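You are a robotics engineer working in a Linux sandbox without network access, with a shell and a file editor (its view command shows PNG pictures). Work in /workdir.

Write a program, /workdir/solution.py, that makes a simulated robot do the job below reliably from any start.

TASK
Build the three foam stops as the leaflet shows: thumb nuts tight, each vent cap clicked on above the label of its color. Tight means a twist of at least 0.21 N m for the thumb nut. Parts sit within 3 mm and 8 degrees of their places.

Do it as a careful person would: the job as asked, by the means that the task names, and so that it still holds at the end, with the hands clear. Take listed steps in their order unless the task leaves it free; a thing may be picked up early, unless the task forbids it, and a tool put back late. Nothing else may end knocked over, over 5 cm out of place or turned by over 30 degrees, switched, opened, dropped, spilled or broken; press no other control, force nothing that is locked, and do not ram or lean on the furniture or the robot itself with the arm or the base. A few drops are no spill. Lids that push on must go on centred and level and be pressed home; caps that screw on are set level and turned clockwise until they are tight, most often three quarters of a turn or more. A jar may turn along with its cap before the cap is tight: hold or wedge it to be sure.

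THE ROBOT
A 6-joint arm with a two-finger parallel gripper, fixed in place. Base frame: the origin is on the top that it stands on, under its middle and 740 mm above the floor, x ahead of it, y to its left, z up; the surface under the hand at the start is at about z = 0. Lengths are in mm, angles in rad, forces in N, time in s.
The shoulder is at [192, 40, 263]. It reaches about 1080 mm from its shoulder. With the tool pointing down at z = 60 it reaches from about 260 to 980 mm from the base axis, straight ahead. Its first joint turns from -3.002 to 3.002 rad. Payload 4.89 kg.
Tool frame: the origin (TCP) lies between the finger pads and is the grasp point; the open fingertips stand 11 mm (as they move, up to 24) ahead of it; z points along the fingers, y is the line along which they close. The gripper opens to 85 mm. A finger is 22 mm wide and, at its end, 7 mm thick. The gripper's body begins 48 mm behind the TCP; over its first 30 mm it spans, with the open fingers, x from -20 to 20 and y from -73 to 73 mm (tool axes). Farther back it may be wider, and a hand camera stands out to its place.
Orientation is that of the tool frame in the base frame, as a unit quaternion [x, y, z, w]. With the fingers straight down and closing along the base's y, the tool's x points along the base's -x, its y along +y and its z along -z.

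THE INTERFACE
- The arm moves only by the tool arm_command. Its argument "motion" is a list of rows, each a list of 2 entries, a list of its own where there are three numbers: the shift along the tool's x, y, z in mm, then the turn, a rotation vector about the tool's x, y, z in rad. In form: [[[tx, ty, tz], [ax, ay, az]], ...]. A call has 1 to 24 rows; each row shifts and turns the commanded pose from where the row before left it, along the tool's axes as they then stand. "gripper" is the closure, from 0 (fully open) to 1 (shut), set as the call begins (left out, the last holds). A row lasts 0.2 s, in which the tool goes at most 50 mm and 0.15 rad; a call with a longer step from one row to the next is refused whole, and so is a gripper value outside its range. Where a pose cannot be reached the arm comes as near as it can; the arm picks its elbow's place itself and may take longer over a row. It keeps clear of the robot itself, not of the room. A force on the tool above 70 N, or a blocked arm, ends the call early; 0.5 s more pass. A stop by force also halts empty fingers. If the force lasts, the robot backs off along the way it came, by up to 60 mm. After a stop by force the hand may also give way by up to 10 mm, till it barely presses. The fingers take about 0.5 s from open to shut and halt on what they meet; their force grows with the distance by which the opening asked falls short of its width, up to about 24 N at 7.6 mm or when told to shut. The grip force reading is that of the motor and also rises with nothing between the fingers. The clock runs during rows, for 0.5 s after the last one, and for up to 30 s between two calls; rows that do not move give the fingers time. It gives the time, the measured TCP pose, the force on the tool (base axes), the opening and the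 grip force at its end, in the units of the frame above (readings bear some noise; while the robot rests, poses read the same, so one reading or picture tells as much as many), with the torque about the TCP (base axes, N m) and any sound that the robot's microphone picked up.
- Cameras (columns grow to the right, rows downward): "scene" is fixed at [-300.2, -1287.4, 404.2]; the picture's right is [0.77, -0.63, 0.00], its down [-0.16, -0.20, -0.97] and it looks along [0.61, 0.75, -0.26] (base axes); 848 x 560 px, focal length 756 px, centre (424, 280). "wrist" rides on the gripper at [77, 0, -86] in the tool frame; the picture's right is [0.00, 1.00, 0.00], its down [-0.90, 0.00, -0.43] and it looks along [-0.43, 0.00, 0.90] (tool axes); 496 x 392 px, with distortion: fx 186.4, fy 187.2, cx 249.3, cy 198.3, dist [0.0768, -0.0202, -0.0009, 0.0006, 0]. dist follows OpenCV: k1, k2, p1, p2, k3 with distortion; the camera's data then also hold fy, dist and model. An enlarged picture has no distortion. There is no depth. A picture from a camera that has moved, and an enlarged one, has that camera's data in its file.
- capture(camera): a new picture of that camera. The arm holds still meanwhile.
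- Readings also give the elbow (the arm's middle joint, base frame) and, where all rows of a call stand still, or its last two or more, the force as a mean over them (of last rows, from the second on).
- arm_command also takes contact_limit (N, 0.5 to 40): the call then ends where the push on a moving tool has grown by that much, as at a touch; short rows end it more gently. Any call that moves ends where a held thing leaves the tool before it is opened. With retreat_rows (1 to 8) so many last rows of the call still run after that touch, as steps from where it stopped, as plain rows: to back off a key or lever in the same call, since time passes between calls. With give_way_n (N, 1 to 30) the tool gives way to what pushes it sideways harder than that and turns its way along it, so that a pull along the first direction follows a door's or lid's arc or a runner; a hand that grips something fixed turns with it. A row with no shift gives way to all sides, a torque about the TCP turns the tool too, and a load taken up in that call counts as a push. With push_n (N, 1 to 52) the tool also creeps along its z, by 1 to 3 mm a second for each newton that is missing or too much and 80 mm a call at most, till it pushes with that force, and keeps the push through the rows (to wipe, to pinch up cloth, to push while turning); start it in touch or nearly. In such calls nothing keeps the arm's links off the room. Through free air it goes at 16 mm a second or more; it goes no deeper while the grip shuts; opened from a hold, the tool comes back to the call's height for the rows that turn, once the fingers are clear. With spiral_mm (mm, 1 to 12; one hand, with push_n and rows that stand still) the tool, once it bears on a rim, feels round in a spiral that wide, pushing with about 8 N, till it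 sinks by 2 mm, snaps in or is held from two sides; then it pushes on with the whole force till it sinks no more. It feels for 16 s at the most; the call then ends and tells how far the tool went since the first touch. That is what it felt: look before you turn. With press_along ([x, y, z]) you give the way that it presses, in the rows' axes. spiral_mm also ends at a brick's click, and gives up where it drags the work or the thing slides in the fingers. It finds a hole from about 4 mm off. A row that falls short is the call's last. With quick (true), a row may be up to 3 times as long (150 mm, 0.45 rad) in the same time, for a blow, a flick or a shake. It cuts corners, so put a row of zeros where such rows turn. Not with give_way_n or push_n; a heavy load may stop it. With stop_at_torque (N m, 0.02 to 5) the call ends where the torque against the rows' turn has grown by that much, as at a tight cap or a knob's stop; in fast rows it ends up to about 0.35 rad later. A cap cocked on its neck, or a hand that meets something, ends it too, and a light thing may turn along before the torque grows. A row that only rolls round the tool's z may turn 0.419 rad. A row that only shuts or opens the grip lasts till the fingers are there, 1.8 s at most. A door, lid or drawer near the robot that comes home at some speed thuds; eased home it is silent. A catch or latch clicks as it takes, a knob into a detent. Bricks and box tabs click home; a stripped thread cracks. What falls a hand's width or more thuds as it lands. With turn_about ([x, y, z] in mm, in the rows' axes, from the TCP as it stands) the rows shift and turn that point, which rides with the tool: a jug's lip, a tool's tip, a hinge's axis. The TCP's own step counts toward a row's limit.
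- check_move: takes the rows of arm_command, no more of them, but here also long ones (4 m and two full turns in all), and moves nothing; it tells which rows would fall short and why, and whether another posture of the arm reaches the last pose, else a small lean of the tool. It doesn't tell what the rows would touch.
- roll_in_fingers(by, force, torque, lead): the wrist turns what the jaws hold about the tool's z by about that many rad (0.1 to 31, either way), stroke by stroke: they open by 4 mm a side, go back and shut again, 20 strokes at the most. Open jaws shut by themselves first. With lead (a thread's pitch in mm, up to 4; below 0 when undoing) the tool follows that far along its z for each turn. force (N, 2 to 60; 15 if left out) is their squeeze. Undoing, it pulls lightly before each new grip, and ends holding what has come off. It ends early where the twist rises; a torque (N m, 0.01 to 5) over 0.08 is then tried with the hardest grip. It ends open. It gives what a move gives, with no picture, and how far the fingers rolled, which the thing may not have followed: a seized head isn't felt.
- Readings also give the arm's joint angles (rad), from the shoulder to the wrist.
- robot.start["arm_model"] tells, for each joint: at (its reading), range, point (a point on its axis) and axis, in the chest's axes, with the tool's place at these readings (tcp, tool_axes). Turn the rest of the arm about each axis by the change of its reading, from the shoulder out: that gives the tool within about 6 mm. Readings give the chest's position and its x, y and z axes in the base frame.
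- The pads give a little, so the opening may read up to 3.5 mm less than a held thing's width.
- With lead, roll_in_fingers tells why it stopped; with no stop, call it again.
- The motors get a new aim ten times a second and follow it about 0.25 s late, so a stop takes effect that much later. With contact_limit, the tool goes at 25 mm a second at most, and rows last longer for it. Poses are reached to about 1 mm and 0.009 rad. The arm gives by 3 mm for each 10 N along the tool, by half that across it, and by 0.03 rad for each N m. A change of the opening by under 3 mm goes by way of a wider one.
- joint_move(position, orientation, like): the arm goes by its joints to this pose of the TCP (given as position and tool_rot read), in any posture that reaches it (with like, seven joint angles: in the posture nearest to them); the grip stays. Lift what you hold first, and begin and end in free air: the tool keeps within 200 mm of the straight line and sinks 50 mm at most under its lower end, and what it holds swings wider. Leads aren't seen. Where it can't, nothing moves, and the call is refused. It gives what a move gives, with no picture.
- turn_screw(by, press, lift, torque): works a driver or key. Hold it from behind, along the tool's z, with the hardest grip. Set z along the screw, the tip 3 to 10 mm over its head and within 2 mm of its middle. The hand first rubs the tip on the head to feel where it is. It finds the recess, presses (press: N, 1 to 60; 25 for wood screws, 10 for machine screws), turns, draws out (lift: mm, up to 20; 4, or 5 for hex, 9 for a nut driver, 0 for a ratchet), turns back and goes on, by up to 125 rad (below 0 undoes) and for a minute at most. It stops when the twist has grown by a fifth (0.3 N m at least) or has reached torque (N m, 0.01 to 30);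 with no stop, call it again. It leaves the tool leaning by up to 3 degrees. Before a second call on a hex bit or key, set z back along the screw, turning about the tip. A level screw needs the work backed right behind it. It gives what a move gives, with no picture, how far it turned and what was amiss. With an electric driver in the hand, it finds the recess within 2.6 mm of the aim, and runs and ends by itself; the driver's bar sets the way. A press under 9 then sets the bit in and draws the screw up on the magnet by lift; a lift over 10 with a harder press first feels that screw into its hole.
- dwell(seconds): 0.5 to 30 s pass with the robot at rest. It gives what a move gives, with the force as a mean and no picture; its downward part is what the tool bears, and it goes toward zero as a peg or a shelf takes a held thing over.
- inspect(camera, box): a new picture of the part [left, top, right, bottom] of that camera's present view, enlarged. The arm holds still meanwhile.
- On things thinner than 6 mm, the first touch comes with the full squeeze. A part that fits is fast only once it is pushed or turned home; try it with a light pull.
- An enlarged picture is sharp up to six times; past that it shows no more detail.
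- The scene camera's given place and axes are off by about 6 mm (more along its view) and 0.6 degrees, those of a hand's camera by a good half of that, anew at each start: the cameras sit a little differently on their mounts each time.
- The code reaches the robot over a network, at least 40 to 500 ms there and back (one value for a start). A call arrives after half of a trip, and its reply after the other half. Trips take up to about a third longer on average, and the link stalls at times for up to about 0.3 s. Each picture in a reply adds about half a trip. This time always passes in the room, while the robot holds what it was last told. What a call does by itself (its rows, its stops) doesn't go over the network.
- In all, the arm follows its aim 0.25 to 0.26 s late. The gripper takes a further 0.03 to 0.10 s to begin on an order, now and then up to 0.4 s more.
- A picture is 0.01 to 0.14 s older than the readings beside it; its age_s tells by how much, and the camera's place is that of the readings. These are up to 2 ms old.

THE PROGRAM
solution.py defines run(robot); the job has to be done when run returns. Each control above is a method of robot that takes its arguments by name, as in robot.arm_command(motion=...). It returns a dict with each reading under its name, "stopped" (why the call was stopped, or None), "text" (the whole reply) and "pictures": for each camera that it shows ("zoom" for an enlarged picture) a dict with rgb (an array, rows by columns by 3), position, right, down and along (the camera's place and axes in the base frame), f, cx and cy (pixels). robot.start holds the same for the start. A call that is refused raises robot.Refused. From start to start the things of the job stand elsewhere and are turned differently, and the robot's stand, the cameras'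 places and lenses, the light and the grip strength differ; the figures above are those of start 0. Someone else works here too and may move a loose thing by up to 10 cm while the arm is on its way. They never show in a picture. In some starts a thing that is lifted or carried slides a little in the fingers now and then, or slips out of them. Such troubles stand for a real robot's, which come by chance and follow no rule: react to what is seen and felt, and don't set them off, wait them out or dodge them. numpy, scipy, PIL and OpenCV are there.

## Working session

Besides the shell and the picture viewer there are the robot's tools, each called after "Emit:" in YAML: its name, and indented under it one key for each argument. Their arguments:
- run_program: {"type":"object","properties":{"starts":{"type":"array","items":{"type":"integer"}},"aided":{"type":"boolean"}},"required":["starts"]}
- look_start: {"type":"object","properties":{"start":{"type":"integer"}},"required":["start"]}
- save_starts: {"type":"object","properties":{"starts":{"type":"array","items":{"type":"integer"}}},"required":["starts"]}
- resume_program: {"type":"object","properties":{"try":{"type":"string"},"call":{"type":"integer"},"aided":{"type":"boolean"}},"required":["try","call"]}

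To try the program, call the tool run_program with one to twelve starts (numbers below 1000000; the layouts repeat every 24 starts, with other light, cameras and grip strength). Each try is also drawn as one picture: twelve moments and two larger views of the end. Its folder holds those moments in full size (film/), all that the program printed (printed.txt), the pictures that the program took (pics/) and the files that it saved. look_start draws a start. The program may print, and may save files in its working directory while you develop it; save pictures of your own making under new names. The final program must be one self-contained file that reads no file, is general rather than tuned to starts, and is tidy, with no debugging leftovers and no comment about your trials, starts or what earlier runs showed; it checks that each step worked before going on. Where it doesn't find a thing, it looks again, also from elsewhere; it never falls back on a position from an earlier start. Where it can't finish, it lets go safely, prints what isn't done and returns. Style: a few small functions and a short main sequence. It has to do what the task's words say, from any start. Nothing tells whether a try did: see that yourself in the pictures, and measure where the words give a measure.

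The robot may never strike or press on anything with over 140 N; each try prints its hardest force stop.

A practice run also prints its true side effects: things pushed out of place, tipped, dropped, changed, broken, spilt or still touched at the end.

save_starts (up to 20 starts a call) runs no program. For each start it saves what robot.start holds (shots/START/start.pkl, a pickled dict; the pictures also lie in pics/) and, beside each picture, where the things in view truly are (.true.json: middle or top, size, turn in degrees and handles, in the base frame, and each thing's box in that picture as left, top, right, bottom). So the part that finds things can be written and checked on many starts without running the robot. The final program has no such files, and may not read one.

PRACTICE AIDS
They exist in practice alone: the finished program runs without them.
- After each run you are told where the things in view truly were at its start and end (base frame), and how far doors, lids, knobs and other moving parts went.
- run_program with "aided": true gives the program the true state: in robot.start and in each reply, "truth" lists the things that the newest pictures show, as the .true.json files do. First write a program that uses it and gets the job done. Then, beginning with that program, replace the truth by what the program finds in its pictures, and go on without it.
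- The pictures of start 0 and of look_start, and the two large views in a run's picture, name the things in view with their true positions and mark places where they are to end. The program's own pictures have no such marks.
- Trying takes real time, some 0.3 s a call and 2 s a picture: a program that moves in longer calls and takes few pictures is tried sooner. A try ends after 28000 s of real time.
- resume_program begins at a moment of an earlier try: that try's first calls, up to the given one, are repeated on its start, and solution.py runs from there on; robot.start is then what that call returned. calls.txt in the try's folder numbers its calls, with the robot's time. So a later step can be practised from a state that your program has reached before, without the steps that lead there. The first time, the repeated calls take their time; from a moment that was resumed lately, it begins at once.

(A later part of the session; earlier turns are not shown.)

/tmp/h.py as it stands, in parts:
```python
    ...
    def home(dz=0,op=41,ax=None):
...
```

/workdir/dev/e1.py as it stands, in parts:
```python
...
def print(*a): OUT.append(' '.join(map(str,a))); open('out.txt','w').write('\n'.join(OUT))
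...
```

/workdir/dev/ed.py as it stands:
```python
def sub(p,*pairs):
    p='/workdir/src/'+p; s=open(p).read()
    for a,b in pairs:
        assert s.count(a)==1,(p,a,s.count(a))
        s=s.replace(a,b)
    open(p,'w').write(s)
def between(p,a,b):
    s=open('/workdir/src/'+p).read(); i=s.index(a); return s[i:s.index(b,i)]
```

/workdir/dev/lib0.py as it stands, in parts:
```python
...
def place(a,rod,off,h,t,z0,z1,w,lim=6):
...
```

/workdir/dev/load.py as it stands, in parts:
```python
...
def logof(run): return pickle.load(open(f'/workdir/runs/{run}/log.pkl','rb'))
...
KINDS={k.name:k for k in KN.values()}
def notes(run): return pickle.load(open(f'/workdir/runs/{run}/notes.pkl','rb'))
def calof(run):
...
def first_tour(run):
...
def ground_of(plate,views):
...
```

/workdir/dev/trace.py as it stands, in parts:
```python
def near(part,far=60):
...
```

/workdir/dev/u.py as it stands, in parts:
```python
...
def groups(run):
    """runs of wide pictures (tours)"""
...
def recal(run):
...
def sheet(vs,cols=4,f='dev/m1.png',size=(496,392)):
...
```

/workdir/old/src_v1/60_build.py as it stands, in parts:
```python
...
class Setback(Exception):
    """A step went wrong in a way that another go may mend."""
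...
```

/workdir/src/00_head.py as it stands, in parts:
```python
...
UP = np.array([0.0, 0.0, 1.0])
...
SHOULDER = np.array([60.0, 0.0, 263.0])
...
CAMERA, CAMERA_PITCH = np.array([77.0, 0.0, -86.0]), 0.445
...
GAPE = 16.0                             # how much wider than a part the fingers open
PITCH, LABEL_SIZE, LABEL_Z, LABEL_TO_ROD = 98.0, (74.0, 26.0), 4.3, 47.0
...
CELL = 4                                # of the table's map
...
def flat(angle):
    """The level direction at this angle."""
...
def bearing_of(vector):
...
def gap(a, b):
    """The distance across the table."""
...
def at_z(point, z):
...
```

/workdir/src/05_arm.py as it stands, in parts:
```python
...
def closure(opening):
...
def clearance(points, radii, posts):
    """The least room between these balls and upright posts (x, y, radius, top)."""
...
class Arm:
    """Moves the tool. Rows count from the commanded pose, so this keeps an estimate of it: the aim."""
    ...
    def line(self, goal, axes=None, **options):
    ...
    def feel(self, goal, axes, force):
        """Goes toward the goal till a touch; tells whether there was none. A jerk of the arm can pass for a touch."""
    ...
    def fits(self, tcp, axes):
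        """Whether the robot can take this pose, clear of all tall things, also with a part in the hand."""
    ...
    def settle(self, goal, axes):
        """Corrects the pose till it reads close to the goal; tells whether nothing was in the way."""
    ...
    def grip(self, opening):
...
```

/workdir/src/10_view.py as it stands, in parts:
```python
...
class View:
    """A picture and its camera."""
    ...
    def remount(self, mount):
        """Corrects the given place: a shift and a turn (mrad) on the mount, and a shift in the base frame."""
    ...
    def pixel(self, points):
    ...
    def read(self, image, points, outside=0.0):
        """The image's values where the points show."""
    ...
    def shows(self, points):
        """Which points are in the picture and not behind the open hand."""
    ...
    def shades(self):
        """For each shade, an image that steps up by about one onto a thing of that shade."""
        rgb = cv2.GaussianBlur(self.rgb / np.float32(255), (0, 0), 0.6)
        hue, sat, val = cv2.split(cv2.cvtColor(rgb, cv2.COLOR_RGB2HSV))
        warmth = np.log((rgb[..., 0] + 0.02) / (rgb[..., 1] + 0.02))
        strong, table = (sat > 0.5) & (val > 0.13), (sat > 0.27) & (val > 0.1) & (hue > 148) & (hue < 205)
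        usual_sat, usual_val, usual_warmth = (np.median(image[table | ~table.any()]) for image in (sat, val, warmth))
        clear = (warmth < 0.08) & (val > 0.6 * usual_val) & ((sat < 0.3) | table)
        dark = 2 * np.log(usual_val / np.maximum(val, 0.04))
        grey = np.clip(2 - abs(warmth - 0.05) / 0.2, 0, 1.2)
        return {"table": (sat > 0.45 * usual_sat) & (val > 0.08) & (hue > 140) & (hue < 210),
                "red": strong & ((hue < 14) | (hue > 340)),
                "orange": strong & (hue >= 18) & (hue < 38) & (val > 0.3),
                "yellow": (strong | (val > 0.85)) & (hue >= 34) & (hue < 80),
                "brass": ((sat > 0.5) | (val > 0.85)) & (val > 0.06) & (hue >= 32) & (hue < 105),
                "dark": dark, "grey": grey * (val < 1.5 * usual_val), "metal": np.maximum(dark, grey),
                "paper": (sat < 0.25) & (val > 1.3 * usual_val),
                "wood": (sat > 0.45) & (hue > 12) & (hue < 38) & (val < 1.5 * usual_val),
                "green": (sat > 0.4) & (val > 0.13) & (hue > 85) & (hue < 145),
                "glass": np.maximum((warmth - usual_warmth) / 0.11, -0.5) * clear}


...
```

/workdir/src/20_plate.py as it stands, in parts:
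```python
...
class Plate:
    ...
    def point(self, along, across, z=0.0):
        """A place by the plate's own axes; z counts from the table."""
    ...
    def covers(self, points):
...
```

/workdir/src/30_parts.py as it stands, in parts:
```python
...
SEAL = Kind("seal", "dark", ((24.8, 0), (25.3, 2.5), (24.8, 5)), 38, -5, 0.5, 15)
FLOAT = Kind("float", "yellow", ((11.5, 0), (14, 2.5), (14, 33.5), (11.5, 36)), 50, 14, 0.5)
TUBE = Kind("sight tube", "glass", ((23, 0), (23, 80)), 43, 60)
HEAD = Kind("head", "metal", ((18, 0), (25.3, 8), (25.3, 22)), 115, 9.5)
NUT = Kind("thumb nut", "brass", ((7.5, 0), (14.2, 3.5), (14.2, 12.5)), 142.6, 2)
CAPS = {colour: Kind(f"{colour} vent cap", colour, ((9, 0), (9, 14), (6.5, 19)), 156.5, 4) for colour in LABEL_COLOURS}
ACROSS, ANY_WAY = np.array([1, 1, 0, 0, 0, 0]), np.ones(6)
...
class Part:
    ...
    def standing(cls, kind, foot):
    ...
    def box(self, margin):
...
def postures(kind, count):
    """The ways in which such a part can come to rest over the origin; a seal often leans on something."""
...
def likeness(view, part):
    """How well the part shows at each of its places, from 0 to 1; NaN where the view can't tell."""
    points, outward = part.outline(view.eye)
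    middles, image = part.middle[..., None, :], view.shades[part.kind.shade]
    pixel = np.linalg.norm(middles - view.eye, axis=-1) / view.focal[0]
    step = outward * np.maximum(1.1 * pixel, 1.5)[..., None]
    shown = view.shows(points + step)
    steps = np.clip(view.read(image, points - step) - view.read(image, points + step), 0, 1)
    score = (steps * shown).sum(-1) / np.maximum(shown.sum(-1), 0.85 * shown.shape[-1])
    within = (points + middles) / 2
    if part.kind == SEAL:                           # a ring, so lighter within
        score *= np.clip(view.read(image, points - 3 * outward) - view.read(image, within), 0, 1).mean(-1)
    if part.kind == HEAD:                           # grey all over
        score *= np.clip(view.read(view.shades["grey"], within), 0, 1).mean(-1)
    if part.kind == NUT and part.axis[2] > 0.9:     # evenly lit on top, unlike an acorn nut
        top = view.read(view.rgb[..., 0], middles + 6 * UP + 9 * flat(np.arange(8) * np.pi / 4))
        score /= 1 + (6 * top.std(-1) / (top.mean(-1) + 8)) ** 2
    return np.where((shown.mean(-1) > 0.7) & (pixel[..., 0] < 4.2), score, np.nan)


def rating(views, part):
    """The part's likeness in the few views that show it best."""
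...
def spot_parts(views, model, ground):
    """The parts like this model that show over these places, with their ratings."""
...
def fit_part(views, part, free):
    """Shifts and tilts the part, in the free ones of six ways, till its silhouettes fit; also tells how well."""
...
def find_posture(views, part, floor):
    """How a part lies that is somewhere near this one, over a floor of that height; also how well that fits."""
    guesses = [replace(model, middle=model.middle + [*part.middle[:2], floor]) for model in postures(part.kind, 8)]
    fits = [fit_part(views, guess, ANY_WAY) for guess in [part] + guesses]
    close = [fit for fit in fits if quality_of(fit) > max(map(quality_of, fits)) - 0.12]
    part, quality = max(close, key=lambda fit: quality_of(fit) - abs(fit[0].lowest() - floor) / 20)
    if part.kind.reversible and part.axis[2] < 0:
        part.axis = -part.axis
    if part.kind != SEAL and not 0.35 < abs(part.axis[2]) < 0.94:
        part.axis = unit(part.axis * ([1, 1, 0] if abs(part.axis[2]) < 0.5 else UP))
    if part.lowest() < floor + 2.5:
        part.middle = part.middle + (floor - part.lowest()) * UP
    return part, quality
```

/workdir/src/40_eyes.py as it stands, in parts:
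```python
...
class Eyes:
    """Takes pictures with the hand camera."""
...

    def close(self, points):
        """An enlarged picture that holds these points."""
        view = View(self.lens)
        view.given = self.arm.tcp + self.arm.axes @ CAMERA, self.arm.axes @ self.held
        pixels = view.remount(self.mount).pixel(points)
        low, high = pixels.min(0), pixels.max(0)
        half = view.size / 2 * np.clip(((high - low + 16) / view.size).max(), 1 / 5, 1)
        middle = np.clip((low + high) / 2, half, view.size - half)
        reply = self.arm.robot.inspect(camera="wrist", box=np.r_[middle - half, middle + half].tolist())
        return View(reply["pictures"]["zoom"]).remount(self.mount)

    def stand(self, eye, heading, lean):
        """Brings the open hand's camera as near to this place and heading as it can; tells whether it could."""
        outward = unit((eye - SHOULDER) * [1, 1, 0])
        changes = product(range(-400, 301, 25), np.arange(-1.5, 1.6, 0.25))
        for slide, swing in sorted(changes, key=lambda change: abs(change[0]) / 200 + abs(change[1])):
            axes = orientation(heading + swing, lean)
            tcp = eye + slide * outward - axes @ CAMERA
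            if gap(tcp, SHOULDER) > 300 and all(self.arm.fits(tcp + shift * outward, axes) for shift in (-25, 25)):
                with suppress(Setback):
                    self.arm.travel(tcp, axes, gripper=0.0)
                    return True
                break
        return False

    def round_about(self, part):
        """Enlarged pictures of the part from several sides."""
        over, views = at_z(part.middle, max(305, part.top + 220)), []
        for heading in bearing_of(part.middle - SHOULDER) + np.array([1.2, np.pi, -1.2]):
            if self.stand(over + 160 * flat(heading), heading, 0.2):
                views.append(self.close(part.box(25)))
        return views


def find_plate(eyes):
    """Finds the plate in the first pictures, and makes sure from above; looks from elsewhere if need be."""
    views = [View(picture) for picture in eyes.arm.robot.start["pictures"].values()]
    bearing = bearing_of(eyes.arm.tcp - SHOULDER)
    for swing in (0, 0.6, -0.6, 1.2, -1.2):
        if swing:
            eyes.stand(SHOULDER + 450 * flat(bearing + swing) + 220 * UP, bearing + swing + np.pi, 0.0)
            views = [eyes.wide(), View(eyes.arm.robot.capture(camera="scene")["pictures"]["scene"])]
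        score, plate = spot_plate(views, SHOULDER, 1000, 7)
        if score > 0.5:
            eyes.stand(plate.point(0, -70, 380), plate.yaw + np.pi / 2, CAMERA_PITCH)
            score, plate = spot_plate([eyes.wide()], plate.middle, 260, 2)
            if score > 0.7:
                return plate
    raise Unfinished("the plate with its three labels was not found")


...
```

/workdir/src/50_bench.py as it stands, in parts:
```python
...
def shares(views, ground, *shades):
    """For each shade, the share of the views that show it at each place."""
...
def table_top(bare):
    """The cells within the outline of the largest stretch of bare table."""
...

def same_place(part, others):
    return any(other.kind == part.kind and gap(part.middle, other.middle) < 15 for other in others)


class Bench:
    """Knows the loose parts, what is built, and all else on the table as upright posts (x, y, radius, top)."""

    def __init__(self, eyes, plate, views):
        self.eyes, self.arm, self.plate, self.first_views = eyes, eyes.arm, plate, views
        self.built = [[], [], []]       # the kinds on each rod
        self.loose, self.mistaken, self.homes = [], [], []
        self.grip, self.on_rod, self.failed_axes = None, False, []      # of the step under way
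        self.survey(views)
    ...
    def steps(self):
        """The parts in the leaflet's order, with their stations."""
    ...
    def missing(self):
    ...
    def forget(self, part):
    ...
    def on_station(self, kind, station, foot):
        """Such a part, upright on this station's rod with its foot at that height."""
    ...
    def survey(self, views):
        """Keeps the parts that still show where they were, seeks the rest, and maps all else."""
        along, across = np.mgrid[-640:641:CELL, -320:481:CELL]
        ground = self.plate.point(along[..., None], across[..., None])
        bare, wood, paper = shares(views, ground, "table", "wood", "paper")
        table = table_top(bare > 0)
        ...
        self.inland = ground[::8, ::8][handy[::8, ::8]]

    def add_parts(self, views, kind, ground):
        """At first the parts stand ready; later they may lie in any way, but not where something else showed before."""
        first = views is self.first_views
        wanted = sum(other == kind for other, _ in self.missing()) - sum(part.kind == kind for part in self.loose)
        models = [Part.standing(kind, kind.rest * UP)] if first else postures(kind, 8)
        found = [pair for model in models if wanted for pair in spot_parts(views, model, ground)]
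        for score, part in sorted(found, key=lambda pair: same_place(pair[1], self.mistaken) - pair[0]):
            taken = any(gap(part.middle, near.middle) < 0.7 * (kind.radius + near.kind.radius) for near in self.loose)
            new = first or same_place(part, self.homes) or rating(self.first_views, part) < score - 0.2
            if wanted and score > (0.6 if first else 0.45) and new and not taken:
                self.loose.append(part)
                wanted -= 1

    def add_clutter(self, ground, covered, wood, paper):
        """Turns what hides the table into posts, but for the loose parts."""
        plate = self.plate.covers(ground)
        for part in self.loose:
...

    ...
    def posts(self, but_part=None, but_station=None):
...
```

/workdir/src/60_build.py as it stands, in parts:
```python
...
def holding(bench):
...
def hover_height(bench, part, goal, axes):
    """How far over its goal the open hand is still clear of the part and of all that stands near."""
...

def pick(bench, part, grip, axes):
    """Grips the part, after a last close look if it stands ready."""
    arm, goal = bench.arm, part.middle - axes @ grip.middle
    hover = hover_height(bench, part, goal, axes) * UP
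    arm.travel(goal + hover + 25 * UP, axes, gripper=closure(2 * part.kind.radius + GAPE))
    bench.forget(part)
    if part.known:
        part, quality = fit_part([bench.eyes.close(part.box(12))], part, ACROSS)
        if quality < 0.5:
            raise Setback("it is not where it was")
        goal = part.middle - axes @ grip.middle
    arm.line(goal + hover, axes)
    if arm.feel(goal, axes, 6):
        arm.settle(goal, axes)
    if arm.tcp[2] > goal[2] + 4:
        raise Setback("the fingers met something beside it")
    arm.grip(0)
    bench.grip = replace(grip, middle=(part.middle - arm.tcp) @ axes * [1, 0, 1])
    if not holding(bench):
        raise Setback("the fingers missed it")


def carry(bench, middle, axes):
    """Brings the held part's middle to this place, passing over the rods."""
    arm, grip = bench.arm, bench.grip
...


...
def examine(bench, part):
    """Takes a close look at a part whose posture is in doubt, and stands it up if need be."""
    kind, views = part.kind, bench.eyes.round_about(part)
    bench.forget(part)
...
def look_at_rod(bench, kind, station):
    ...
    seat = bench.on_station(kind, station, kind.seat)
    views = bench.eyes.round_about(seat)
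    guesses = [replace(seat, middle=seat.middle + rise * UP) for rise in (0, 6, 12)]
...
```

```bash
cd /workdir && cat /tmp/p0.txt /tmp/p1.txt | sed 's/_start/_/' | awk -F'|' '{a=$2;b=$3; gsub(/ /,"",a); gsub(/ /,"",b); if (a!=b) print; else n++} END{print n,"same"}' | sed 's/  */ /g'; cat /tmp/p0.txt /tmp/p1.txt | grep none | awk -F'|' '{print $3}' | awk '{print $2}' | sort | tr '\n' ' '
```

```text
011_1 204 tube tilt 90 | q 0.70 tilt 90 err 0.6 | q 0.30 tilt 90 err 2.6
011_1 245 tube tilt 90 | q 0.79 tilt 90 err 0.9 | q 0.69 tilt 90 err 0.9
011_1 278 tube tilt 90 | q 0.81 tilt 90 err 0.8 | q 0.71 tilt 90 err 0.8
011_1 295 tube tilt 180 | q 0.52 tilt 0 err 0.8 | q 0.37 tilt 0 err 0.9
012_10 287 tube tilt 0 | q 0.92 tilt 0 err 0.6 | q 0.91 tilt 0 err 0.6
016_0 131 float tilt 0 | q 0.82 tilt 0 err 0.2 | q 0.80 tilt 0 err 0.2
017_0 383 tube none | q 0.87 tilt 0 | q 0.78 tilt 0
017_0 547 head none | q 0.21 tilt 90 | q 0.11 tilt 90
017_2 272 b nut tilt 0 | q 0.89 tilt 0 err 0.9 | q 0.88 tilt 0 err 0.8
017_2 315 b nut none | q 0.87 tilt 0 | q 0.88 tilt 0
018_24 409 b nut tilt 0 | q 0.49 tilt 0 err 0.6 | q 0.64 tilt 0 err 0.6
019_48 283 head tilt 0 | q 0.34 tilt 0 err 0.6 | q 0.50 tilt 0 err 1.9
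019_48 339 head tilt 43 | q 0.30 tilt 68 err 7.5 | q 0.50 tilt 90 err 12.6
019_48 349 head none | q 0.15 tilt 90 | q 0.17 tilt 90
019_48 382 head none | q 0.28 tilt 90 | q 0.18 tilt 90
019_48 391 head none | q 0.21 tilt 90 | q 0.11 tilt 90
019_48 426 head tilt 43 | q 0.32 tilt 68 err 7.6 | q 0.48 tilt 0 err 8.1
019_48 436 head tilt 0 | q 0.28 tilt 0 err 2.7 | q 0.33 tilt 0 err 0.6
019_48 470 head none | q 0.21 tilt 90 | q 0.11 tilt 90
019_48 556 head none | q 0.20 tilt 90 | q 0.12 tilt 180
019_48 646 head none | q 0.19 tilt 114 | q 0.12 tilt 90
019_48 698 head tilt 43 | q 0.26 tilt 56 err 10.1 | q 0.47 tilt 90 err 14.6
011_8 256 head tilt 0 | q 0.64 tilt 0 err 0.6 | q 0.67 tilt 0 err 0.7
011_8 297 head tilt 0 | q 0.68 tilt 0 err 0.6 | q 0.65 tilt 0 err 0.7
012_3 296 tube tilt 0 | q 0.89 tilt 0 err 0.2 | q 0.88 tilt 0 err 0.2
017_10 151 seal tilt 180 | q 0.94 tilt 0 err 0.5 | q 0.93 tilt 0 err 0.6
017_10 371 tube tilt 0 | q 0.97 tilt 0 err 0.0 | q 0.96 tilt 0 err 0.0
017_10 525 head none | q 0.14 tilt 113 | q 0.23 tilt 113
017_10 565 head none | q 0.19 tilt 90 | q 0.23 tilt 67
017_10 629 head none | q 0.43 tilt 90 | q 0.23 tilt 90
017_3 193 float tilt 0 | q 0.85 tilt 0 err 0.5 | q 0.81 tilt 0 err 0.4
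017_3 265 float tilt 0 | q 0.83 tilt 0 err 0.4 | q 0.80 tilt 0 err 0.5
017_3 314 float tilt 0 | q 0.84 tilt 0 err 0.6 | q 0.83 tilt 0 err 0.5
017_3 402 tube tilt 180 | q 0.92 tilt 0 err 0.2 | q 0.89 tilt 0 err 0.2
017_3 501 tube tilt 0 | q 0.88 tilt 0 err 0.5 | q 0.86 tilt 0 err 0.5
018_25 312 head none | q 0.12 tilt 90 | q 0.67 tilt 155
018_25 345 head tilt 180 | q 0.88 tilt 180 err 0.5 | q 0.67 tilt 180 err 0.7
018_25 366 head tilt 90 | q 0.29 tilt 90 err 12.6 | q 0.64 tilt 90 err 9.5
018_28 284 tube tilt 0 | q 0.93 tilt 0 err 0.5 | q 0.91 tilt 0 err 0.5
018_28 827 b nut tilt 0 | q 0.94 tilt 0 err 0.8 | q 0.93 tilt 0 err 0.8
018_31 250 tube tilt 0 | q 0.89 tilt 0 err 0.6 | q 0.88 tilt 0 err 0.6
018_34 268 head tilt 0 | q 0.89 tilt 0 err 0.6 | q 0.84 tilt 0 err 0.6
019_30 218 tube tilt 0 | q 0.88 tilt 0 err 0.8 | q 0.87 tilt 0 err 0.7
019_57 220 float tilt 0 | q 0.47 tilt 0 err 0.9 | q 0.66 tilt 0 err 7.9
019_57 277 float tilt 0 | q 0.48 tilt 0 err 1.0 | q 0.48 tilt 0 err 0.7
019_57 501 head tilt 180 | q 0.90 tilt 180 err 0.1 | q 0.90 tilt 180 err 0.3
019_57 541 head tilt 0 | q 0.88 tilt 0 err 0.3 | q 0.86 tilt 0 err 0.4
019_57 676 head none | q 0.09 tilt 90 | q 0.10 tilt 111
019_57 743 head none | q 0.21 tilt 90 | q 0.23 tilt 90
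019_57 815 head none | q 0.15 tilt 111 | q 0.15 tilt 90
019_57 882 head none | q 0.23 tilt 90 | q 0.15 tilt 90
34 same
0.10 0.11 0.11 0.11 0.12 0.12 0.15 0.15 0.17 0.18 0.23 0.23 0.23 0.23 0.27 0.67 0.78 0.88 0.96 
```

```bash
cd /workdir && python - <<'E'
import sys; sys.path.insert(0,'dev')
from ed import *
sub('40_eyes.py',("""    def close(self, points):
        \"\"\"An enlarged picture that holds these points.\"\"\"
        view = View(self.lens)
        view.given = self.arm.tcp + self.arm.axes @ CAMERA, self.arm.axes @ self.held
        pixels = view.remount(self.mount).pixel(points)
""","""    def foresee(self, tcp, axes):
        \"\"\"The camera as it would stand with the tool at this pose.\"\"\"
        view = View(self.lens)
        view.given = tcp + axes @ CAMERA, axes @ self.held
        return view.remount(self.mount)

    def close(self, points):
        \"\"\"An enlarged picture that holds these points.\"\"\"
        view = self.foresee(self.arm.tcp, self.arm.axes)
        pixels = view.pixel(points)
"""),
("def stand(self, eye, heading, lean):","def stand(self, eye, heading, lean, serves=lambda view: True):"),
("""            if gap(tcp, SHOULDER) > 300 and all(self.arm.fits(tcp + shift * outward, axes) for shift in (-25, 25)):
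""","""            room = (self.arm.fits(tcp + shift * outward, axes) for shift in (-25, 25))
            if gap(tcp, SHOULDER) > 300 and serves(self.foresee(tcp, axes)) and all(room):
"""),
(between('40_eyes.py',"    def round_about","def find_plate"),'''    def round_about(self, part, posts):
        """Enlarged pictures of the part from three places, where neither the hand nor a post hides it."""
        def serves(view):
            sight = np.linspace(view.eye, part.middle, 30)
            return (view.shows(part.box(0)).all() and all(gap(view.eye, other.eye) > 70 for other in views)
                    and clearance(sight, part.extent / 2, posts[posts[:, 3] > part.top + 15]) > 0)

        over, outward, views = at_z(part.middle, max(305, part.top + 220)), bearing_of(part.middle - SHOULDER), []
        for (away, lean), heading in product(((160, 0.2), (80, 0.6)), outward + np.array([1.2, np.pi, -1.2])):
            if len(views) < 3 and self.stand(over + away * flat(heading), heading, lean, serves):
                views.append(self.close(part.box(25)))
        return views


'''))
sub('30_parts.py',("""    fits = [fit_part(views, guess, ANY_WAY) for guess in [part] + guesses]
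""","""    fits = [fit_part(views, guess, ANY_WAY) for guess in [part] + guesses]
    fits += [fit_part(views, guess, ACROSS) for guess in guesses if abs(guess.axis[2]) == 1]
"""))
sub('60_build.py',("bench.eyes.round_about(part)","bench.eyes.round_about(part, bench.posts(but_part=part))"),
("bench.eyes.round_about(seat)","bench.eyes.round_about(seat, bench.posts(but_station=station))"),
(between('60_build.py',"def pick(","def carry"),'''def pick(bench, part, grip, axes):
    """Grips the part, after a last close look if it stands ready."""
    arm, goal = bench.arm, part.middle - axes @ grip.middle
    hover = hover_height(bench, part, goal, axes) * UP
    arm.travel(goal + hover + 25 * UP, axes, gripper=closure(2 * part.kind.radius + GAPE))
    if part.known:
        seen, quality = fit_part([bench.eyes.close(part.box(12))], part, ACROSS)
        if quality < 0.5:
            bench.forget(part)
            raise Setback("it is not where it was")
        part.middle, goal = seen.middle, seen.middle - axes @ grip.middle
    arm.line(goal + hover, axes)
    if arm.feel(goal, axes, 6):
        arm.settle(goal, axes)
    if arm.tcp[2] > goal[2] + 4:
        raise Setback("the fingers met something beside it")
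    bench.forget(part)
    arm.grip(0)
    bench.grip = replace(grip, middle=(part.middle - arm.tcp) @ axes * [1, 0, 1])
    if not holding(bench):
        raise Setback("the fingers missed it")


'''))
E
cat > dev/t_round.py <<'E'
import sys; sys.path.insert(0,'dev')
from u import *
class A: pass
def eyes_of(lens,axes0,fixed):
    arm=Arm.__new__(Arm); arm.tall=fixed[fixed[:,3]>150]
    def travel(t,a,**k): arm.tcp,arm.axes=t,a
    arm.travel=travel
    e=Eyes.__new__(Eyes); e.arm=arm; e.mount=np.zeros(9); e.lens=lens; e.held=axes0.T@View(lens).axes
    e.close=lambda p:e.foresee(arm.tcp,arm.axes); return e
def show(e,b,p,posts,tag):
    t=time.time(); V=e.round_about(p,posts); print(tag,p.middle.round(),[(v.eye-p.middle)[:2].round().astype(int).tolist() for v in V],'%.1fs'%(time.time()-t))
if __name__=='__main__':
    lens=logof('019_start26')[0][2]['pictures']['wrist']; ax0=Rot.from_quat(logof('019_start26')[0][2]['tool_rot']).as_matrix()
    plate,mount,fixed,loose=pickle.load(open('/tmp/b13.pkl','rb'))
    b=Bench.__new__(Bench); b.plate=plate; b.fixed=fixed; b.loose=[]; b.built=[[SEAL,FLOAT,TUBE,HEAD]]*2+[[SEAL,FLOAT,TUBE]]
    e=eyes_of(lens,ax0,fixed)
    for k,m in loose: show(e,b,Part(KINDS[k],m,UP),b.posts(),k[-5:])
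    for a,c in ((-46,71),(52,60),(0,0),(0,110),(140,47)): show(e,b,Part.standing(NUT,plate.point(a,c,4)),b.posts(),'plate')
    for k in (SEAL,TUBE,CAPS['red']):
        for s in (0,2): show(e,b,b.on_station(k,s,k.seat),b.posts(but_station=s),'rod '+k.name[-4:])
E
python dev/t_round.py
```

```text
 tube [243. 126.  40.] [[-25, 178], [33, 23], [157, -87]] 0.0s
 tube [394. 346.  40.] [[-67, 145], [-111, -115], [148, -62]] 0.0s
 tube [499. 380.  40.] [[-54, 151], [-121, -105], [141, -75]] 0.0s
float [463. 315.  18.] [[-46, 153], [-126, -99], [138, -82]] 0.0s
float [330. 361.  18.] [[-85, 136], [-96, -128], [154, -43]] 0.0s
float [180. 513.  18.] [[-132, 90], [-36, -156], [158, 23]] 0.0s
head [630. 373.  11.] [[-33, 157], [-134, -88], [130, -93]] 0.0s
head [865. 308.  11.] [[-21, 147], [-149, -57], [83, -124]] 0.0s
head [865. 581.  11.] [[-21, -168], [46, -57]] 2.9s
seal [1007.  389.   17.] [[-154, 72], [-240, -99], [-59, -160]] 0.3s
seal [938. 401.  17.] [[-135, 78], [-191, -87], [19, -140]] 0.2s
seal [869. 412.  17.] [[-57, 130], [-143, -73], [72, -122]] 0.1s
t cap [532.   7.   9.] [[56, 150], [-160, -2], [60, -148]] 0.0s
t cap [571. 287.   9.] [[-22, 158], [-140, -78], [124, -102]] 0.0s
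t cap [400. 169.   9.] [[-14, 159], [-121, -60], [118, -108]] 0.0s
b nut [616. 112.   6.] [[27, 158], [-157, -32], [86, -135]] 0.0s
b nut [684.  95.   6.] [[35, 156], [-158, -24], [80, -139]] 0.0s
b nut [753.  86.   6.] [[39, 155], [-159, -20], [76, -141]] 0.0s
plate [553. 229.  10.] [[-10, 160], [-54, -25], [42, -125]] 0.1s
plate [651. 218.  10.] [[3, 160], [-33, -12], [81, -123]] 0.1s
plate [599. 158.  10.] [[-95, 97], [-154, -45], [98, -127]] 0.1s
plate [599. 268.  10.] [[-14, 159], [-143, -71], [118, -108]] 0.0s
plate [739. 205.  10.] [[12, 160], [-10, -3], [99, -126]] 0.1s
rod seal [501. 205.  40.] [[-10, 160], [-145, -67], [115, -111]] 0.0s
rod seal [697. 205.  40.] [[10, 160], [-152, -49], [101, -124]] 0.0s
rod tube [501. 205.  83.] [[-10, 160], [-145, -67], [115, -111]] 0.0s
rod tube [697. 205.  83.] [[10, 160], [-152, -49], [101, -124]] 0.0s
rod  cap [501. 205. 166.] [[-10, 160], [-145, -67], [115, -111]] 0.0s
rod  cap [697. 205. 166.] [[10, 160], [-152, -49], [101, -124]] 0.0s
```

```bash
cd /workdir && python - <<'E'
import sys; sys.path.insert(0,'dev')
from u import *
ims=[]
def hit(d,z):
    v=view(d); c=(v.size/2-v.middle)/v.focal; r=v.axes@np.r_[c,1]; return (v.eye+r*(z-v.eye[2])/r[2])[:2].round()
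for run,z in (('020_start14',18),('020_start16',7),('020_start17',15)):
    P,G=groups(run); Z=[(n,d) for n,c,d in P if c=='zoom']
    for g in G[1:]:
        a=[x for x in Z if x[0]<g[0][0]][-1]; b=[x for x in Z if x[0]>g[-1][0]][0]
        print(run,a[0],hit(a[1],z),b[0],hit(b[1],z)); ims+=[view(a[1]),view(b[1])]
sheet(ims,4,size=(300,237))
E
```

```text
020_start14 204 [ 402. -289.] 245 [ 354. -320.]
020_start16 427 [ 615. -119.] 467 [ 645. -170.]
020_start17 207 [ 279. -111.] 246 [ 466. -298.]
020_start17 403 [ 991. -135.] 446 [986. -44.]
```

View /workdir/dev/m1.png

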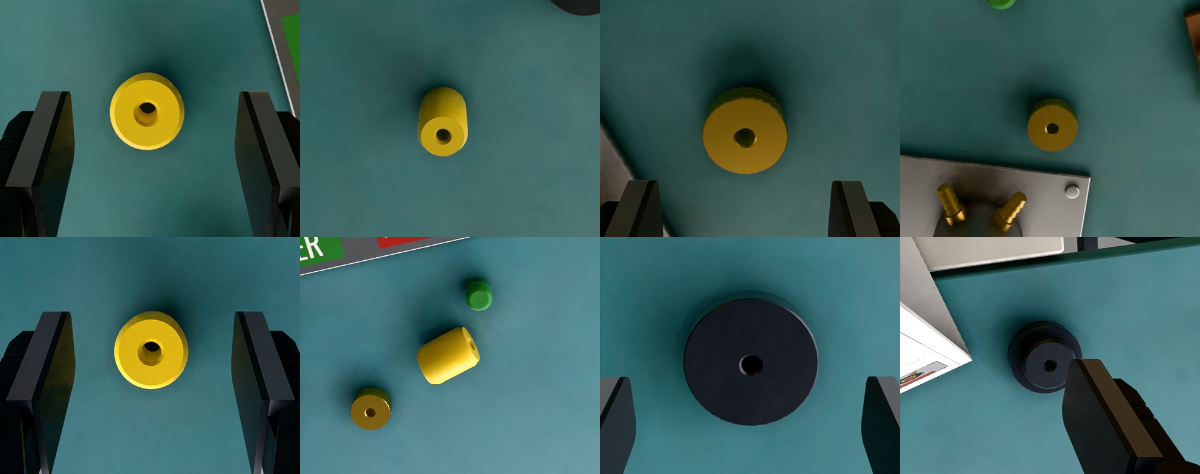

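```bash
cd /workdir && cat > dev/t_margin.py <<'E'
import sys; sys.path.insert(0,'dev')
from u import *
import os
class A: pass
def tour_of(run):
    if os.path.exists(f'runs/{run}/notes.pkl'): return first_tour(run)
    plate,mount,W,P,G=recal(run); return plate,W
if __name__=='__main__':
  for run in sys.argv[1:]:
    plate,W=tour_of(run)
    along,across=np.mgrid[-1000:1001:8,-600:801:8]; g=plate.point(along[...,None],across[...,None])
    t=table_top(next(shares(W,g,'table'))>0)
    out=f'{run} table along {along[t].min()}..{along[t].max()} across {across[t].min()}..{across[t].max()}'
    g,t=ground_of(plate,W); g=g[t]; g=g+LABEL_Z*plate.covers(g)[:,None]*UP; L=[]; true=[]
    for k in (TUBE,FLOAT,HEAD,SEAL,*CAPS.values(),NUT):
        f=sorted(spot_parts(W,Part.standing(k,k.rest*UP),g),key=lambda x:-x[0]); n=1 if 'cap' in k.name else 3
        f=[x for x in f if not any(gap(x[1].middle,p.middle)<0.7*(k.radius+p.kind.radius) for p in true)]
        true+=[p for s,p in f[:n]]
        out+=f' {k.name.replace("sight ","").replace("thumb ","")[:2]} {f[n-1][0]*100:.0f}/{(f[n][0] if len(f)>n else 0)*100:.0f}'
        L+=[[(p.middle-plate.middle)@flat(plate.yaw+a) for a in (0,np.pi/2)] for s,p in f[:n]]
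    print(out,np.min(L,0).round(),np.max(L,0).round(),flush=True)
E
export OMP_NUM_THREADS=1 OPENBLAS_NUM_THREADS=1
(python dev/t_margin.py 020_start12 020_start13 020_start14 018_start25 018_start27 018_start29 018_start31 > /tmp/p0.txt 2>&1 &  python dev/t_margin.py 020_start15 020_start16 020_start17 018_start32 018_start34 019_start26 019_start30 > /tmp/p1.txt 2>&1; wait); cat /tmp/p0.txt /tmp/p1.txt | cut -c5-
```

```text
start12 table along -880..544 across -312..512 tu 100/53 fl 100/68 he 100/44 se 100/0 re 100/70 gr 100/70 or 100/81 nu 98/56 [-409. -137.] [361. 367.]
start13 table along -888..544 across -304..512 tu 100/63 fl 97/59 he 100/42 se 100/0 re 100/72 gr 100/72 or 100/90 nu 97/61 [-419. -150.] [408. 423.]
start14 table along -880..544 across -312..512 tu 100/54 fl 100/56 he 100/55 se 100/0 re 100/67 gr 100/70 or 100/69 nu 96/50 [-375. -120.] [398. 257.]
start25 table along -888..544 across -312..512 tu 96/55 fl 100/59 he 100/57 se 100/34 re 100/66 gr 100/64 or 100/80 nu 92/0 [-334. -113.] [387. 301.]
start27 table along -904..544 across -328..520 tu 100/56 fl 100/58 he 100/58 se 100/0 re 100/67 gr 99/63 or 100/75 nu 91/0 [-382. -150.] [368. 325.]
start29 table along -888..544 across -312..512 tu 100/60 fl 99/70 he 100/43 se 99/0 re 100/73 gr 100/74 or 100/80 nu 98/0 [-419. -149.] [345. 261.]
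start31 table along -880..544 across -312..512 tu 100/53 fl 98/48 he 99/48 se 100/31 re 100/70 gr 96/71 or 100/71 nu 89/0 [-331. -153.] [429. 271.]
start15 table along -888..544 across -312..512 tu 99/55 fl 100/64 he 95/52 se 99/0 re 100/64 gr 100/52 or 100/91 nu 95/0 [-308.  -90.] [380. 360.]
start16 table along -888..544 across -312..512 tu 100/57 fl 99/61 he 100/44 se 98/0 re 100/67 gr 100/73 or 100/79 nu 97/0 [-364. -136.] [363. 311.]
start17 table along -888..544 across -328..512 tu 100/55 fl 100/58 he 98/46 se 100/0 re 99/64 gr 97/65 or 100/72 nu 96/0 [-392. -167.] [419. 395.]
start32 table along -880..544 across -312..512 tu 100/52 fl 100/51 he 86/59 se 100/31 re 99/67 gr 100/64 or 100/73 nu 84/0 [-331. -156.] [371. 372.]
start34 table along -880..552 across -312..512 tu 100/60 fl 100/61 he 99/43 se 100/31 re 100/71 gr 100/63 or 100/71 nu 98/0 [-444. -162.] [425. 219.]
start26 table along -888..544 across -312..512 tu 96/56 fl 99/50 he 100/45 se 98/0 re 100/60 gr 100/60 or 100/85 nu 92/0 [-405. -167.] [422. 284.]
start30 table along -896..544 across -312..512 tu 96/57 fl 99/49 he 99/57 se 100/34 re 100/69 gr 100/67 or 100/82 nu 87/0 [-368.  -80.] [456. 351.]
```

```bash
cd /workdir && cat > /tmp/t4.py <<'E'
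import sys; sys.path.insert(0,'dev')
from t_margin import *
ims=[]
for run in ('020_start13','020_start15','019_start26'):
    plate,W=tour_of(run); pickle.dump((plate,[(v.file if hasattr(v,'file') else 0) for v in W]),open(f'/tmp/{run}.pkl','wb'))
    g,t=ground_of(plate,W); g=g[t]; g=g+LABEL_Z*plate.covers(g)[:,None]*UP
    for k,r in ((CAPS['orange'],(0,1,2)),(CAPS['red'],(1,)),(NUT,(3,))):
        f=sorted(spot_parts(W,Part.standing(k,0*UP),g),key=lambda x:-x[0])
        for i in r:
            if i>=len(f): ims.append(np.zeros((9,9,3),np.uint8)); continue
            s,p=f[i]; l=np.array([likeness(v,p) for v in W]); v=W[np.nanargmax(l)]; c=v.pixel(p.middle)
            print(run,k.name,round(s,2),np.round([(p.middle-plate.middle)@flat(plate.yaw+a) for a in (0,np.pi/2)]),'n',np.isfinite(l).sum(),'median %.2f'%np.nanmedian(l))
            ims.append(cv2.getRectSubPix(v.rgb,(60,60),tuple(map(float,c))))
sheet(ims,5,size=(200,200))
E
python /tmp/t4.py
```

```text
020_start13 orange vent cap 1.0 [-199.   11.] n 19 median 0.93
020_start13 orange vent cap 0.9 [374. 238.] n 11 median 0.63
020_start13 orange vent cap 0.82 [304. 251.] n 14 median 0.63
020_start13 red vent cap 0.72 [70.  4.] n 20 median 0.43
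020_start13 thumb nut 0.62 [-269.  204.] n 14 median 0.27
020_start15 orange vent cap 1.0 [ 23. -68.] n 17 median 0.95
020_start15 orange vent cap 0.91 [287. 267.] n 14 median 0.51
020_start15 orange vent cap 0.88 [216. 265.] n 14 median 0.60
020_start15 red vent cap 0.64 [71.  4.] n 19 median 0.29
020_start15 thumb nut 0.67 [ 16. 149.] n 19 median 0.41
019_start26 orange vent cap 1.0 [ -20. -114.] n 14 median 0.85
019_start26 orange vent cap 0.85 [305. 254.] n 15 median 0.44
019_start26 orange vent cap 0.84 [235. 256.] n 15 median 0.50
019_start26 red vent cap 0.6 [71.  4.] n 20 median 0.22
019_start26 thumb nut 0.68 [-405.  197.] n 12 median 0.38
```

View /workdir/dev/m1.png

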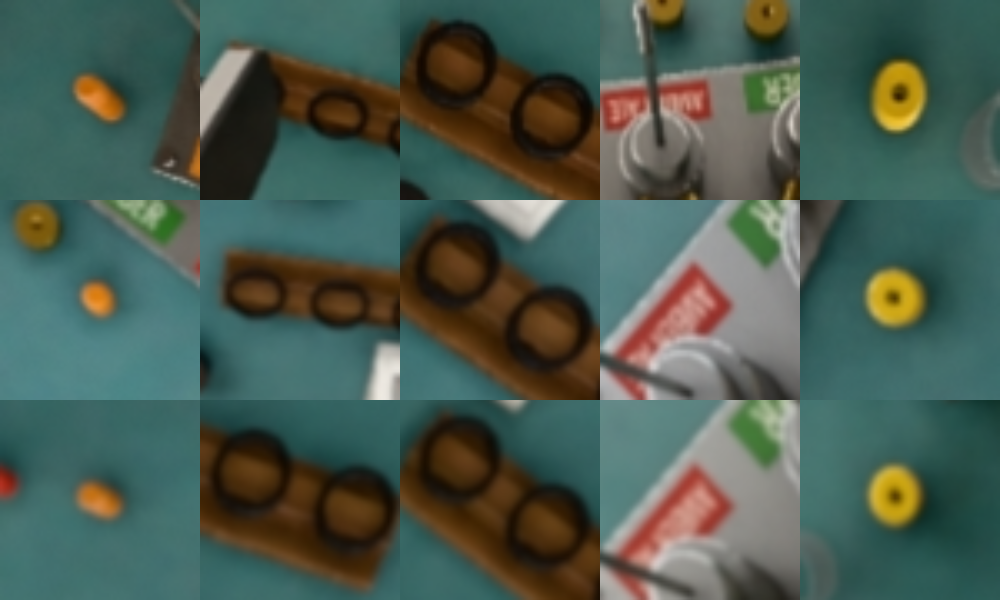

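```bash
cd /workdir && cat > dev/cache.py <<'E'
import sys; sys.path.insert(0,'dev')
from t_margin import *
def cached(run):
    """plate, first views, loose parts"""
    f=f'dev/cache/{run}.pkl'; os.makedirs('dev/cache',exist_ok=True)
    if not os.path.exists(f):
        plate,W=tour_of(run); e=A(); e.arm=A(); b=Bench(e,plate,W)
        for v in W: v.__dict__.pop('shades',None)
        pickle.dump(((plate.middle,plate.yaw,plate.colours),[v.__dict__ for v in W],[(p.kind.name,p.middle) for p in b.loose]),open(f,'wb'))
    p,D,L=pickle.load(open(f,'rb')); W=[]
    for d in D: v=View.__new__(View); v.__dict__.update(d); W.append(v)
    return Plate(*p),W,[Part(KINDS[k],m,UP,True) for k,m in L]
ALL=[f'020_start{s}' for s in range(12,18)]+[f'018_start{s}' for s in (24,25,27,28,29,31,32,34)]+[f'019_start{s}' for s in (26,30,48,52,53,57)]+[f'016_start{s}' for s in (0,2,6,7,9,11)]
if __name__=='__main__':
  for run in ALL[int(sys.argv[1])::2]:
    plate,W,L=cached(run); S=[p.middle for p in L if p.kind==SEAL]; cap=[p for p in L if p.kind==CAPS['orange']][0]
    pts={'cap':cap.middle+3*flat(np.arange(6.)),'label':plate.point((plate.colours.index('orange')-1)*PITCH+np.array([-33,33,0,0])[:,None],np.array([0,0,10,-10])[:,None],4.3),'rail':np.array([at_z((a+b)/2,12) for a in S for b in S if 60<gap(a,b)<80]+[at_z(a,20) for a in S])}
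    R={k:[] for k in pts}; U=[]
    for v in W:
        hue,sat,val=cv2.split(cv2.cvtColor(v.rgb/np.float32(255),cv2.COLOR_RGB2HSV)); u=np.median(val[(sat>0.27)&(val>0.1)&(hue>148)&(hue<205)]); U.append(u)
        for k,p in pts.items():
            ok=v.shows(p)&(v.read(sat>0.45,p)>0.9)&(abs(v.read(hue,p)-28)<14); R[k]+=list(v.read(val,p)[ok]/u)
    print(run[4:],'usual %.2f'%np.median(U),*[f'{k} '+' '.join('%.2f'%x for x in np.percentile(r,[10,50,90])) for k,r in R.items()],flush=True)
E
export OMP_NUM_THREADS=1 OPENBLAS_NUM_THREADS=1
(python dev/cache.py 0 > /tmp/p0.txt 2>&1 &  python dev/cache.py 1 > /tmp/p1.txt 2>&1; wait); cat /tmp/p0.txt /tmp/p1.txt
```

```text
Still running in the background as job /tmp/bash_jobs.1000/e0d927ace805 (pid 7504).
```

```bash
cat /tmp/p0.txt /tmp/p1.txt | cut -c6-; du -sh /workdir/dev/cache; df -h /workdir | tail -1
```

```text
12 usual 0.40 cap 1.00 1.60 1.96 label 1.48 1.76 2.11 rail 0.75 0.88 1.02
14 usual 0.40 cap 1.61 1.90 2.10 label 1.46 1.66 2.05 rail 0.74 0.81 0.95
16 usual 0.38 cap 1.44 1.91 2.17 label 1.53 1.84 2.30 rail 0.78 0.89 1.01
24 usual 0.45 cap 1.18 1.59 1.84 label 1.34 1.54 1.91 rail 0.65 0.76 0.84
27 usual 0.50 cap 1.29 1.62 1.82 label 1.30 1.50 1.77 rail 0.73 0.82 0.96
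29 usual 0.41 cap 1.29 1.90 2.16 label 1.42 1.67 1.93 rail 0.77 0.87 1.00
32 usual 0.39 cap 1.60 1.81 2.00 label 1.44 1.62 1.88 rail 0.67 0.74 0.84
26 usual 0.42 cap 0.93 1.57 1.92 label 1.49 1.78 2.10 rail 0.76 0.86 0.95
back (most recent call last):
e "/workdir/dev/cache.py", line 16, in <module>
late,W,L=cached(run); S=[p.middle for p in L if p.kind==SEAL]; cap=[p for p in L if p.kind==CAPS['orange']][0]
         ~~~~~~^^^^^
e "/workdir/dev/cache.py", line 7, in cached
late,W=tour_of(run); e=A(); e.arm=A(); b=Bench(e,plate,W)
       ~~~~~~~^^^^^
e "/workdir/dev/t_margin.py", line 6, in tour_of
f os.path.exists(f'runs/{run}/notes.pkl'): return first_tour(run)
                                                  ~~~~~~~~~~^^^^^
e "/workdir/dev/load.py", line 22, in first_tour
=[View(r['pictures']['wrist']).remount(mount) for n,k,r in L[:i1+1] if n=='capture'][1:]
       ~~~~~~~~~~~~~^^^^^^^^^
ror: 'wrist'
13 usual 0.41 cap 1.34 1.90 2.17 label 1.64 1.87 2.19 rail 0.79 0.90 1.00
15 usual 0.44 cap 1.14 1.60 1.87 label 1.44 1.64 1.87 rail 0.75 0.83 0.91
17 usual 0.47 cap 0.91 1.46 1.77 label 1.37 1.59 1.95 rail 0.70 0.77 0.85
25 usual 0.43 cap 1.83 2.07 2.20 label 1.53 1.74 2.29 rail 0.78 0.84 0.92
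28 usual 0.40 cap 0.70 1.89 2.12 label 1.48 1.66 1.84 rail 0.68 0.76 0.83
31 usual 0.41 cap 0.93 1.50 1.68 label 1.35 1.53 1.79 rail 0.67 0.74 0.86
34 usual 0.46 cap 1.41 1.78 2.10 label 1.47 1.63 1.76 rail 0.73 0.77 0.88
30 usual 0.38 cap 1.45 1.97 2.18 label 1.58 1.83 2.38 rail 0.80 0.85 0.97
52 usual 0.35 cap 1.00 1.93 2.32 label 1.71 2.02 2.38 rail 0.80 0.94 1.07
57 usual 0.43 cap 1.90 2.07 2.19 label 1.38 1.70 2.15 rail 0.77 0.85 0.93
2 usual 0.40 cap 1.05 1.79 2.07 label 1.46 1.81 2.08 rail 0.80 0.90 0.99
7 usual 0.47 cap 1.09 1.68 1.89 label 1.56 1.79 2.05 rail 0.78 0.86 0.98
11 usual 0.41 cap 1.82 2.01 2.37 label 1.52 1.69 1.92 rail 0.73 0.78 0.87
267M	/workdir/dev/cache
/dev/vda        252G  6.5G   75G   8% /
```

```bash
cd /workdir && python - <<'E'
import sys; sys.path.insert(0,'dev')
from ed import *
sub('10_view.py',("""                "dark": dark, "grey": grey""","""                "bright": val / usual_val - 0.3,
                "dark": dark, "grey": grey"""))
sub('30_parts.py',("""    if part.kind == NUT and part.axis[2] > 0.9:""","""    if part.kind == CAPS["orange"]:                 # brighter than wood
        score *= np.clip(view.read(view.shades["bright"], within).mean(-1), 0, 1)
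    if part.kind == NUT and part.axis[2] > 0.9:"""))
sub('50_bench.py',("-320:481:CELL","-320:521:CELL"),
(between('50_bench.py',"def same_place","class Bench"),'''def same_place(part, others):
    """How many of the others are such a part at this place."""
    return sum(other.kind == part.kind and gap(part.middle, other.middle) < 15 for other in others)


'''),
(between('50_bench.py',"    def add_parts","    def add_clutter"),'''    def add_parts(self, views, kind, ground):
        """At first the parts stand ready; later they may lie in any way, but hardly where something else showed."""
        first = views is self.first_views
        wanted = sum(other == kind for other, _ in self.missing()) - sum(part.kind == kind for part in self.loose)
        homes = [home for home in self.homes if home.kind == kind and not same_place(home, self.mistaken)]
        overlooked = len(homes) < sum(other == kind for other, _ in self.steps())
        models = [Part.standing(kind, kind.rest * UP)] if first else postures(kind, 8)
        found = [pair for model in models if wanted for pair in spot_parts(views, model, ground)]
        for score, part in sorted(found, key=lambda pair: 0.4 * same_place(pair[1], self.mistaken) - pair[0]):
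            taken = any(gap(part.middle, near.middle) < 0.7 * (kind.radius + near.kind.radius) for near in self.loose)
            likely = overlooked or same_place(part, homes) or rating(self.first_views, part) < score - 0.2
            if wanted and score > (0.6 if first else 0.45) and likely and not taken:
                self.loose.append(part)
                wanted -= 1

'''))
s=open('dev/load.py').read().replace("if n=='capture'][1:]\n    return plate,W","if n=='capture' and 'wrist' in r['pictures']][-24:]\n    return plate,W"); open('dev/load.py','w').write(s)
E
cat > /tmp/t5.py <<'E'
import sys; sys.path.insert(0,'dev')
from cache import *
for run in ALL[int(sys.argv[1])::2]:
    if not os.path.exists(f'dev/cache/{run}.pkl'): continue
    plate,W,L=cached(run); g,t=ground_of(plate,W); g=g[t]; g=g+LABEL_Z*plate.covers(g)[:,None]*UP; k=CAPS['orange']; out=[]
    for V in (W,W[12:]):
        f=sorted(spot_parts(V,Part.standing(k,0*UP),g),key=lambda x:-x[0]); out.append(f'{f[0][0]*100:.0f}/{f[1][0]*100:.0f}'+('' if same_place(f[0][1],L) else ' WRONG'))
    print(run[9:],*out,end='; ',flush=True)
E
export OMP_NUM_THREADS=1 OPENBLAS_NUM_THREADS=1
(python /tmp/t5.py 0 > /tmp/p0.txt 2>&1 &  python /tmp/t5.py 1 > /tmp/p1.txt 2>&1; wait); cat /tmp/p0.txt /tmp/p1.txt; grep -n "clutter_heights\|behind" src/50_bench.py
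```

```text
12 100/70 98/59; 14 100/69 98/62; 16 100/68 96/61; 24 100/74 91/64; 27 100/75 98/66; 29 100/72 100/58; 32 100/73 96/63; 26 100/76 97/57; 13 100/71 100/60; 15 100/76 99/65; 17 100/72 97/65; 25 100/70 98/59; 28 98/67 83/62; 31 100/71 99/61; 34 100/71 99/64; 30 100/69 97/61; 52 100/83 95/58; 57 98/69 95/61; /workdir/src/30_parts.py:139: RuntimeWarning: invalid value encountered in scalar divide
  return np.nansum(best, 0) / (np.isfinite(best).sum(0) * 0.9 + 0.1 * len(best))
Traceback (most recent call last):
  File "/tmp/t5.py", line 7, in <module>
    f=sorted(spot_parts(V,Part.standing(k,0*UP),g),key=lambda x:-x[0]); out.append(f'{f[0][0]*100:.0f}/{f[1][0]*100:.0f}'+('' if same_place(f[0][1],L) else ' WRONG'))
                                                                                      ~^^^
IndexError: list index out of range
22:def clutter_heights(covered, wood, paper):
27:    behind = np.maximum.accumulate(ndimage.maximum_filter1d(depth * leaflet, 99, axis=0), axis=1)
28:    heights = [0, np.where(depth > 20, SEAL.rest, 1), np.minimum(35 + 1.7 * behind, 270)]
105:        tops = np.where(plate, LABEL_Z, clutter_heights(covered & ~plate, wood, paper))
```

```bash
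cd /workdir && python - <<'E'
import sys; sys.path.insert(0,'dev')
from ed import *
sub('50_bench.py',("    behind = np.maximum.accumulate(ndimage.maximum_filter1d(depth * leaflet, 99, axis=0), axis=1)\n",
"    behind = CELL * np.cumsum(ndimage.maximum_filter1d(leaflet & (depth > 0), 99, axis=0), axis=1)\n"))
E
cat > /tmp/t6.py <<'E'
import sys; sys.path.insert(0,'dev')
from cache import *
ims=[]
for run in ('020_start13','020_start17','018_start32','019_start26','020_start15','018_start27'):
    plate,W,L=cached(run); b=Bench.__new__(Bench); b.plate=plate; b.loose=L; b.arm=A()
    along,across=np.mgrid[-640:641:4,-320:521:4]; g=plate.point(along[...,None],across[...,None])
    bare,wood,paper=shares(W[12:],g,'table','wood','paper'); t=table_top(bare>0); b.add_clutter(g,t&(bare==0),wood,paper)
    im=np.zeros(t.shape+(3,),np.uint8); im[t]=40; f=b.fixed
    a,c=[((f[:,:3]-plate.middle)@flat(plate.yaw+x)) for x in (0,np.pi/2)]
    col=cv2.applyColorMap(np.uint8(np.clip(f[:,3],0,255))[:,None],cv2.COLORMAP_JET)[:,0,::-1]
    for x,y,k in zip(a,c,col):
        cv2.circle(im,(int((y+320)/4),int((x+640)/4)),1,tuple(map(int,k)),-1)
    ims.append(im.transpose(1,0,2)[::-1])
    print(run,[int(f[(abs(a)<30)&(abs(c-y)<10),3].max(initial=0)) for y in range(300,521,20)])
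sheet(ims,3,size=(481,316))
E
python /tmp/t6.py
```

```text
020_start13 [0, 55, 82, 137, 164, 191, 218, 270, 270, 270, 270, 0]
020_start17 [0, 75, 103, 157, 184, 211, 239, 270, 270, 270, 270, 0]
018_start32 [0, 55, 82, 137, 164, 191, 218, 270, 270, 270, 270, 0]
019_start26 [0, 55, 82, 137, 164, 191, 218, 270, 270, 270, 270, 0]
020_start15 [0, 55, 82, 137, 164, 191, 218, 270, 270, 270, 270, 0]
018_start27 [0, 55, 82, 137, 164, 191, 218, 270, 270, 270, 270, 0]
```

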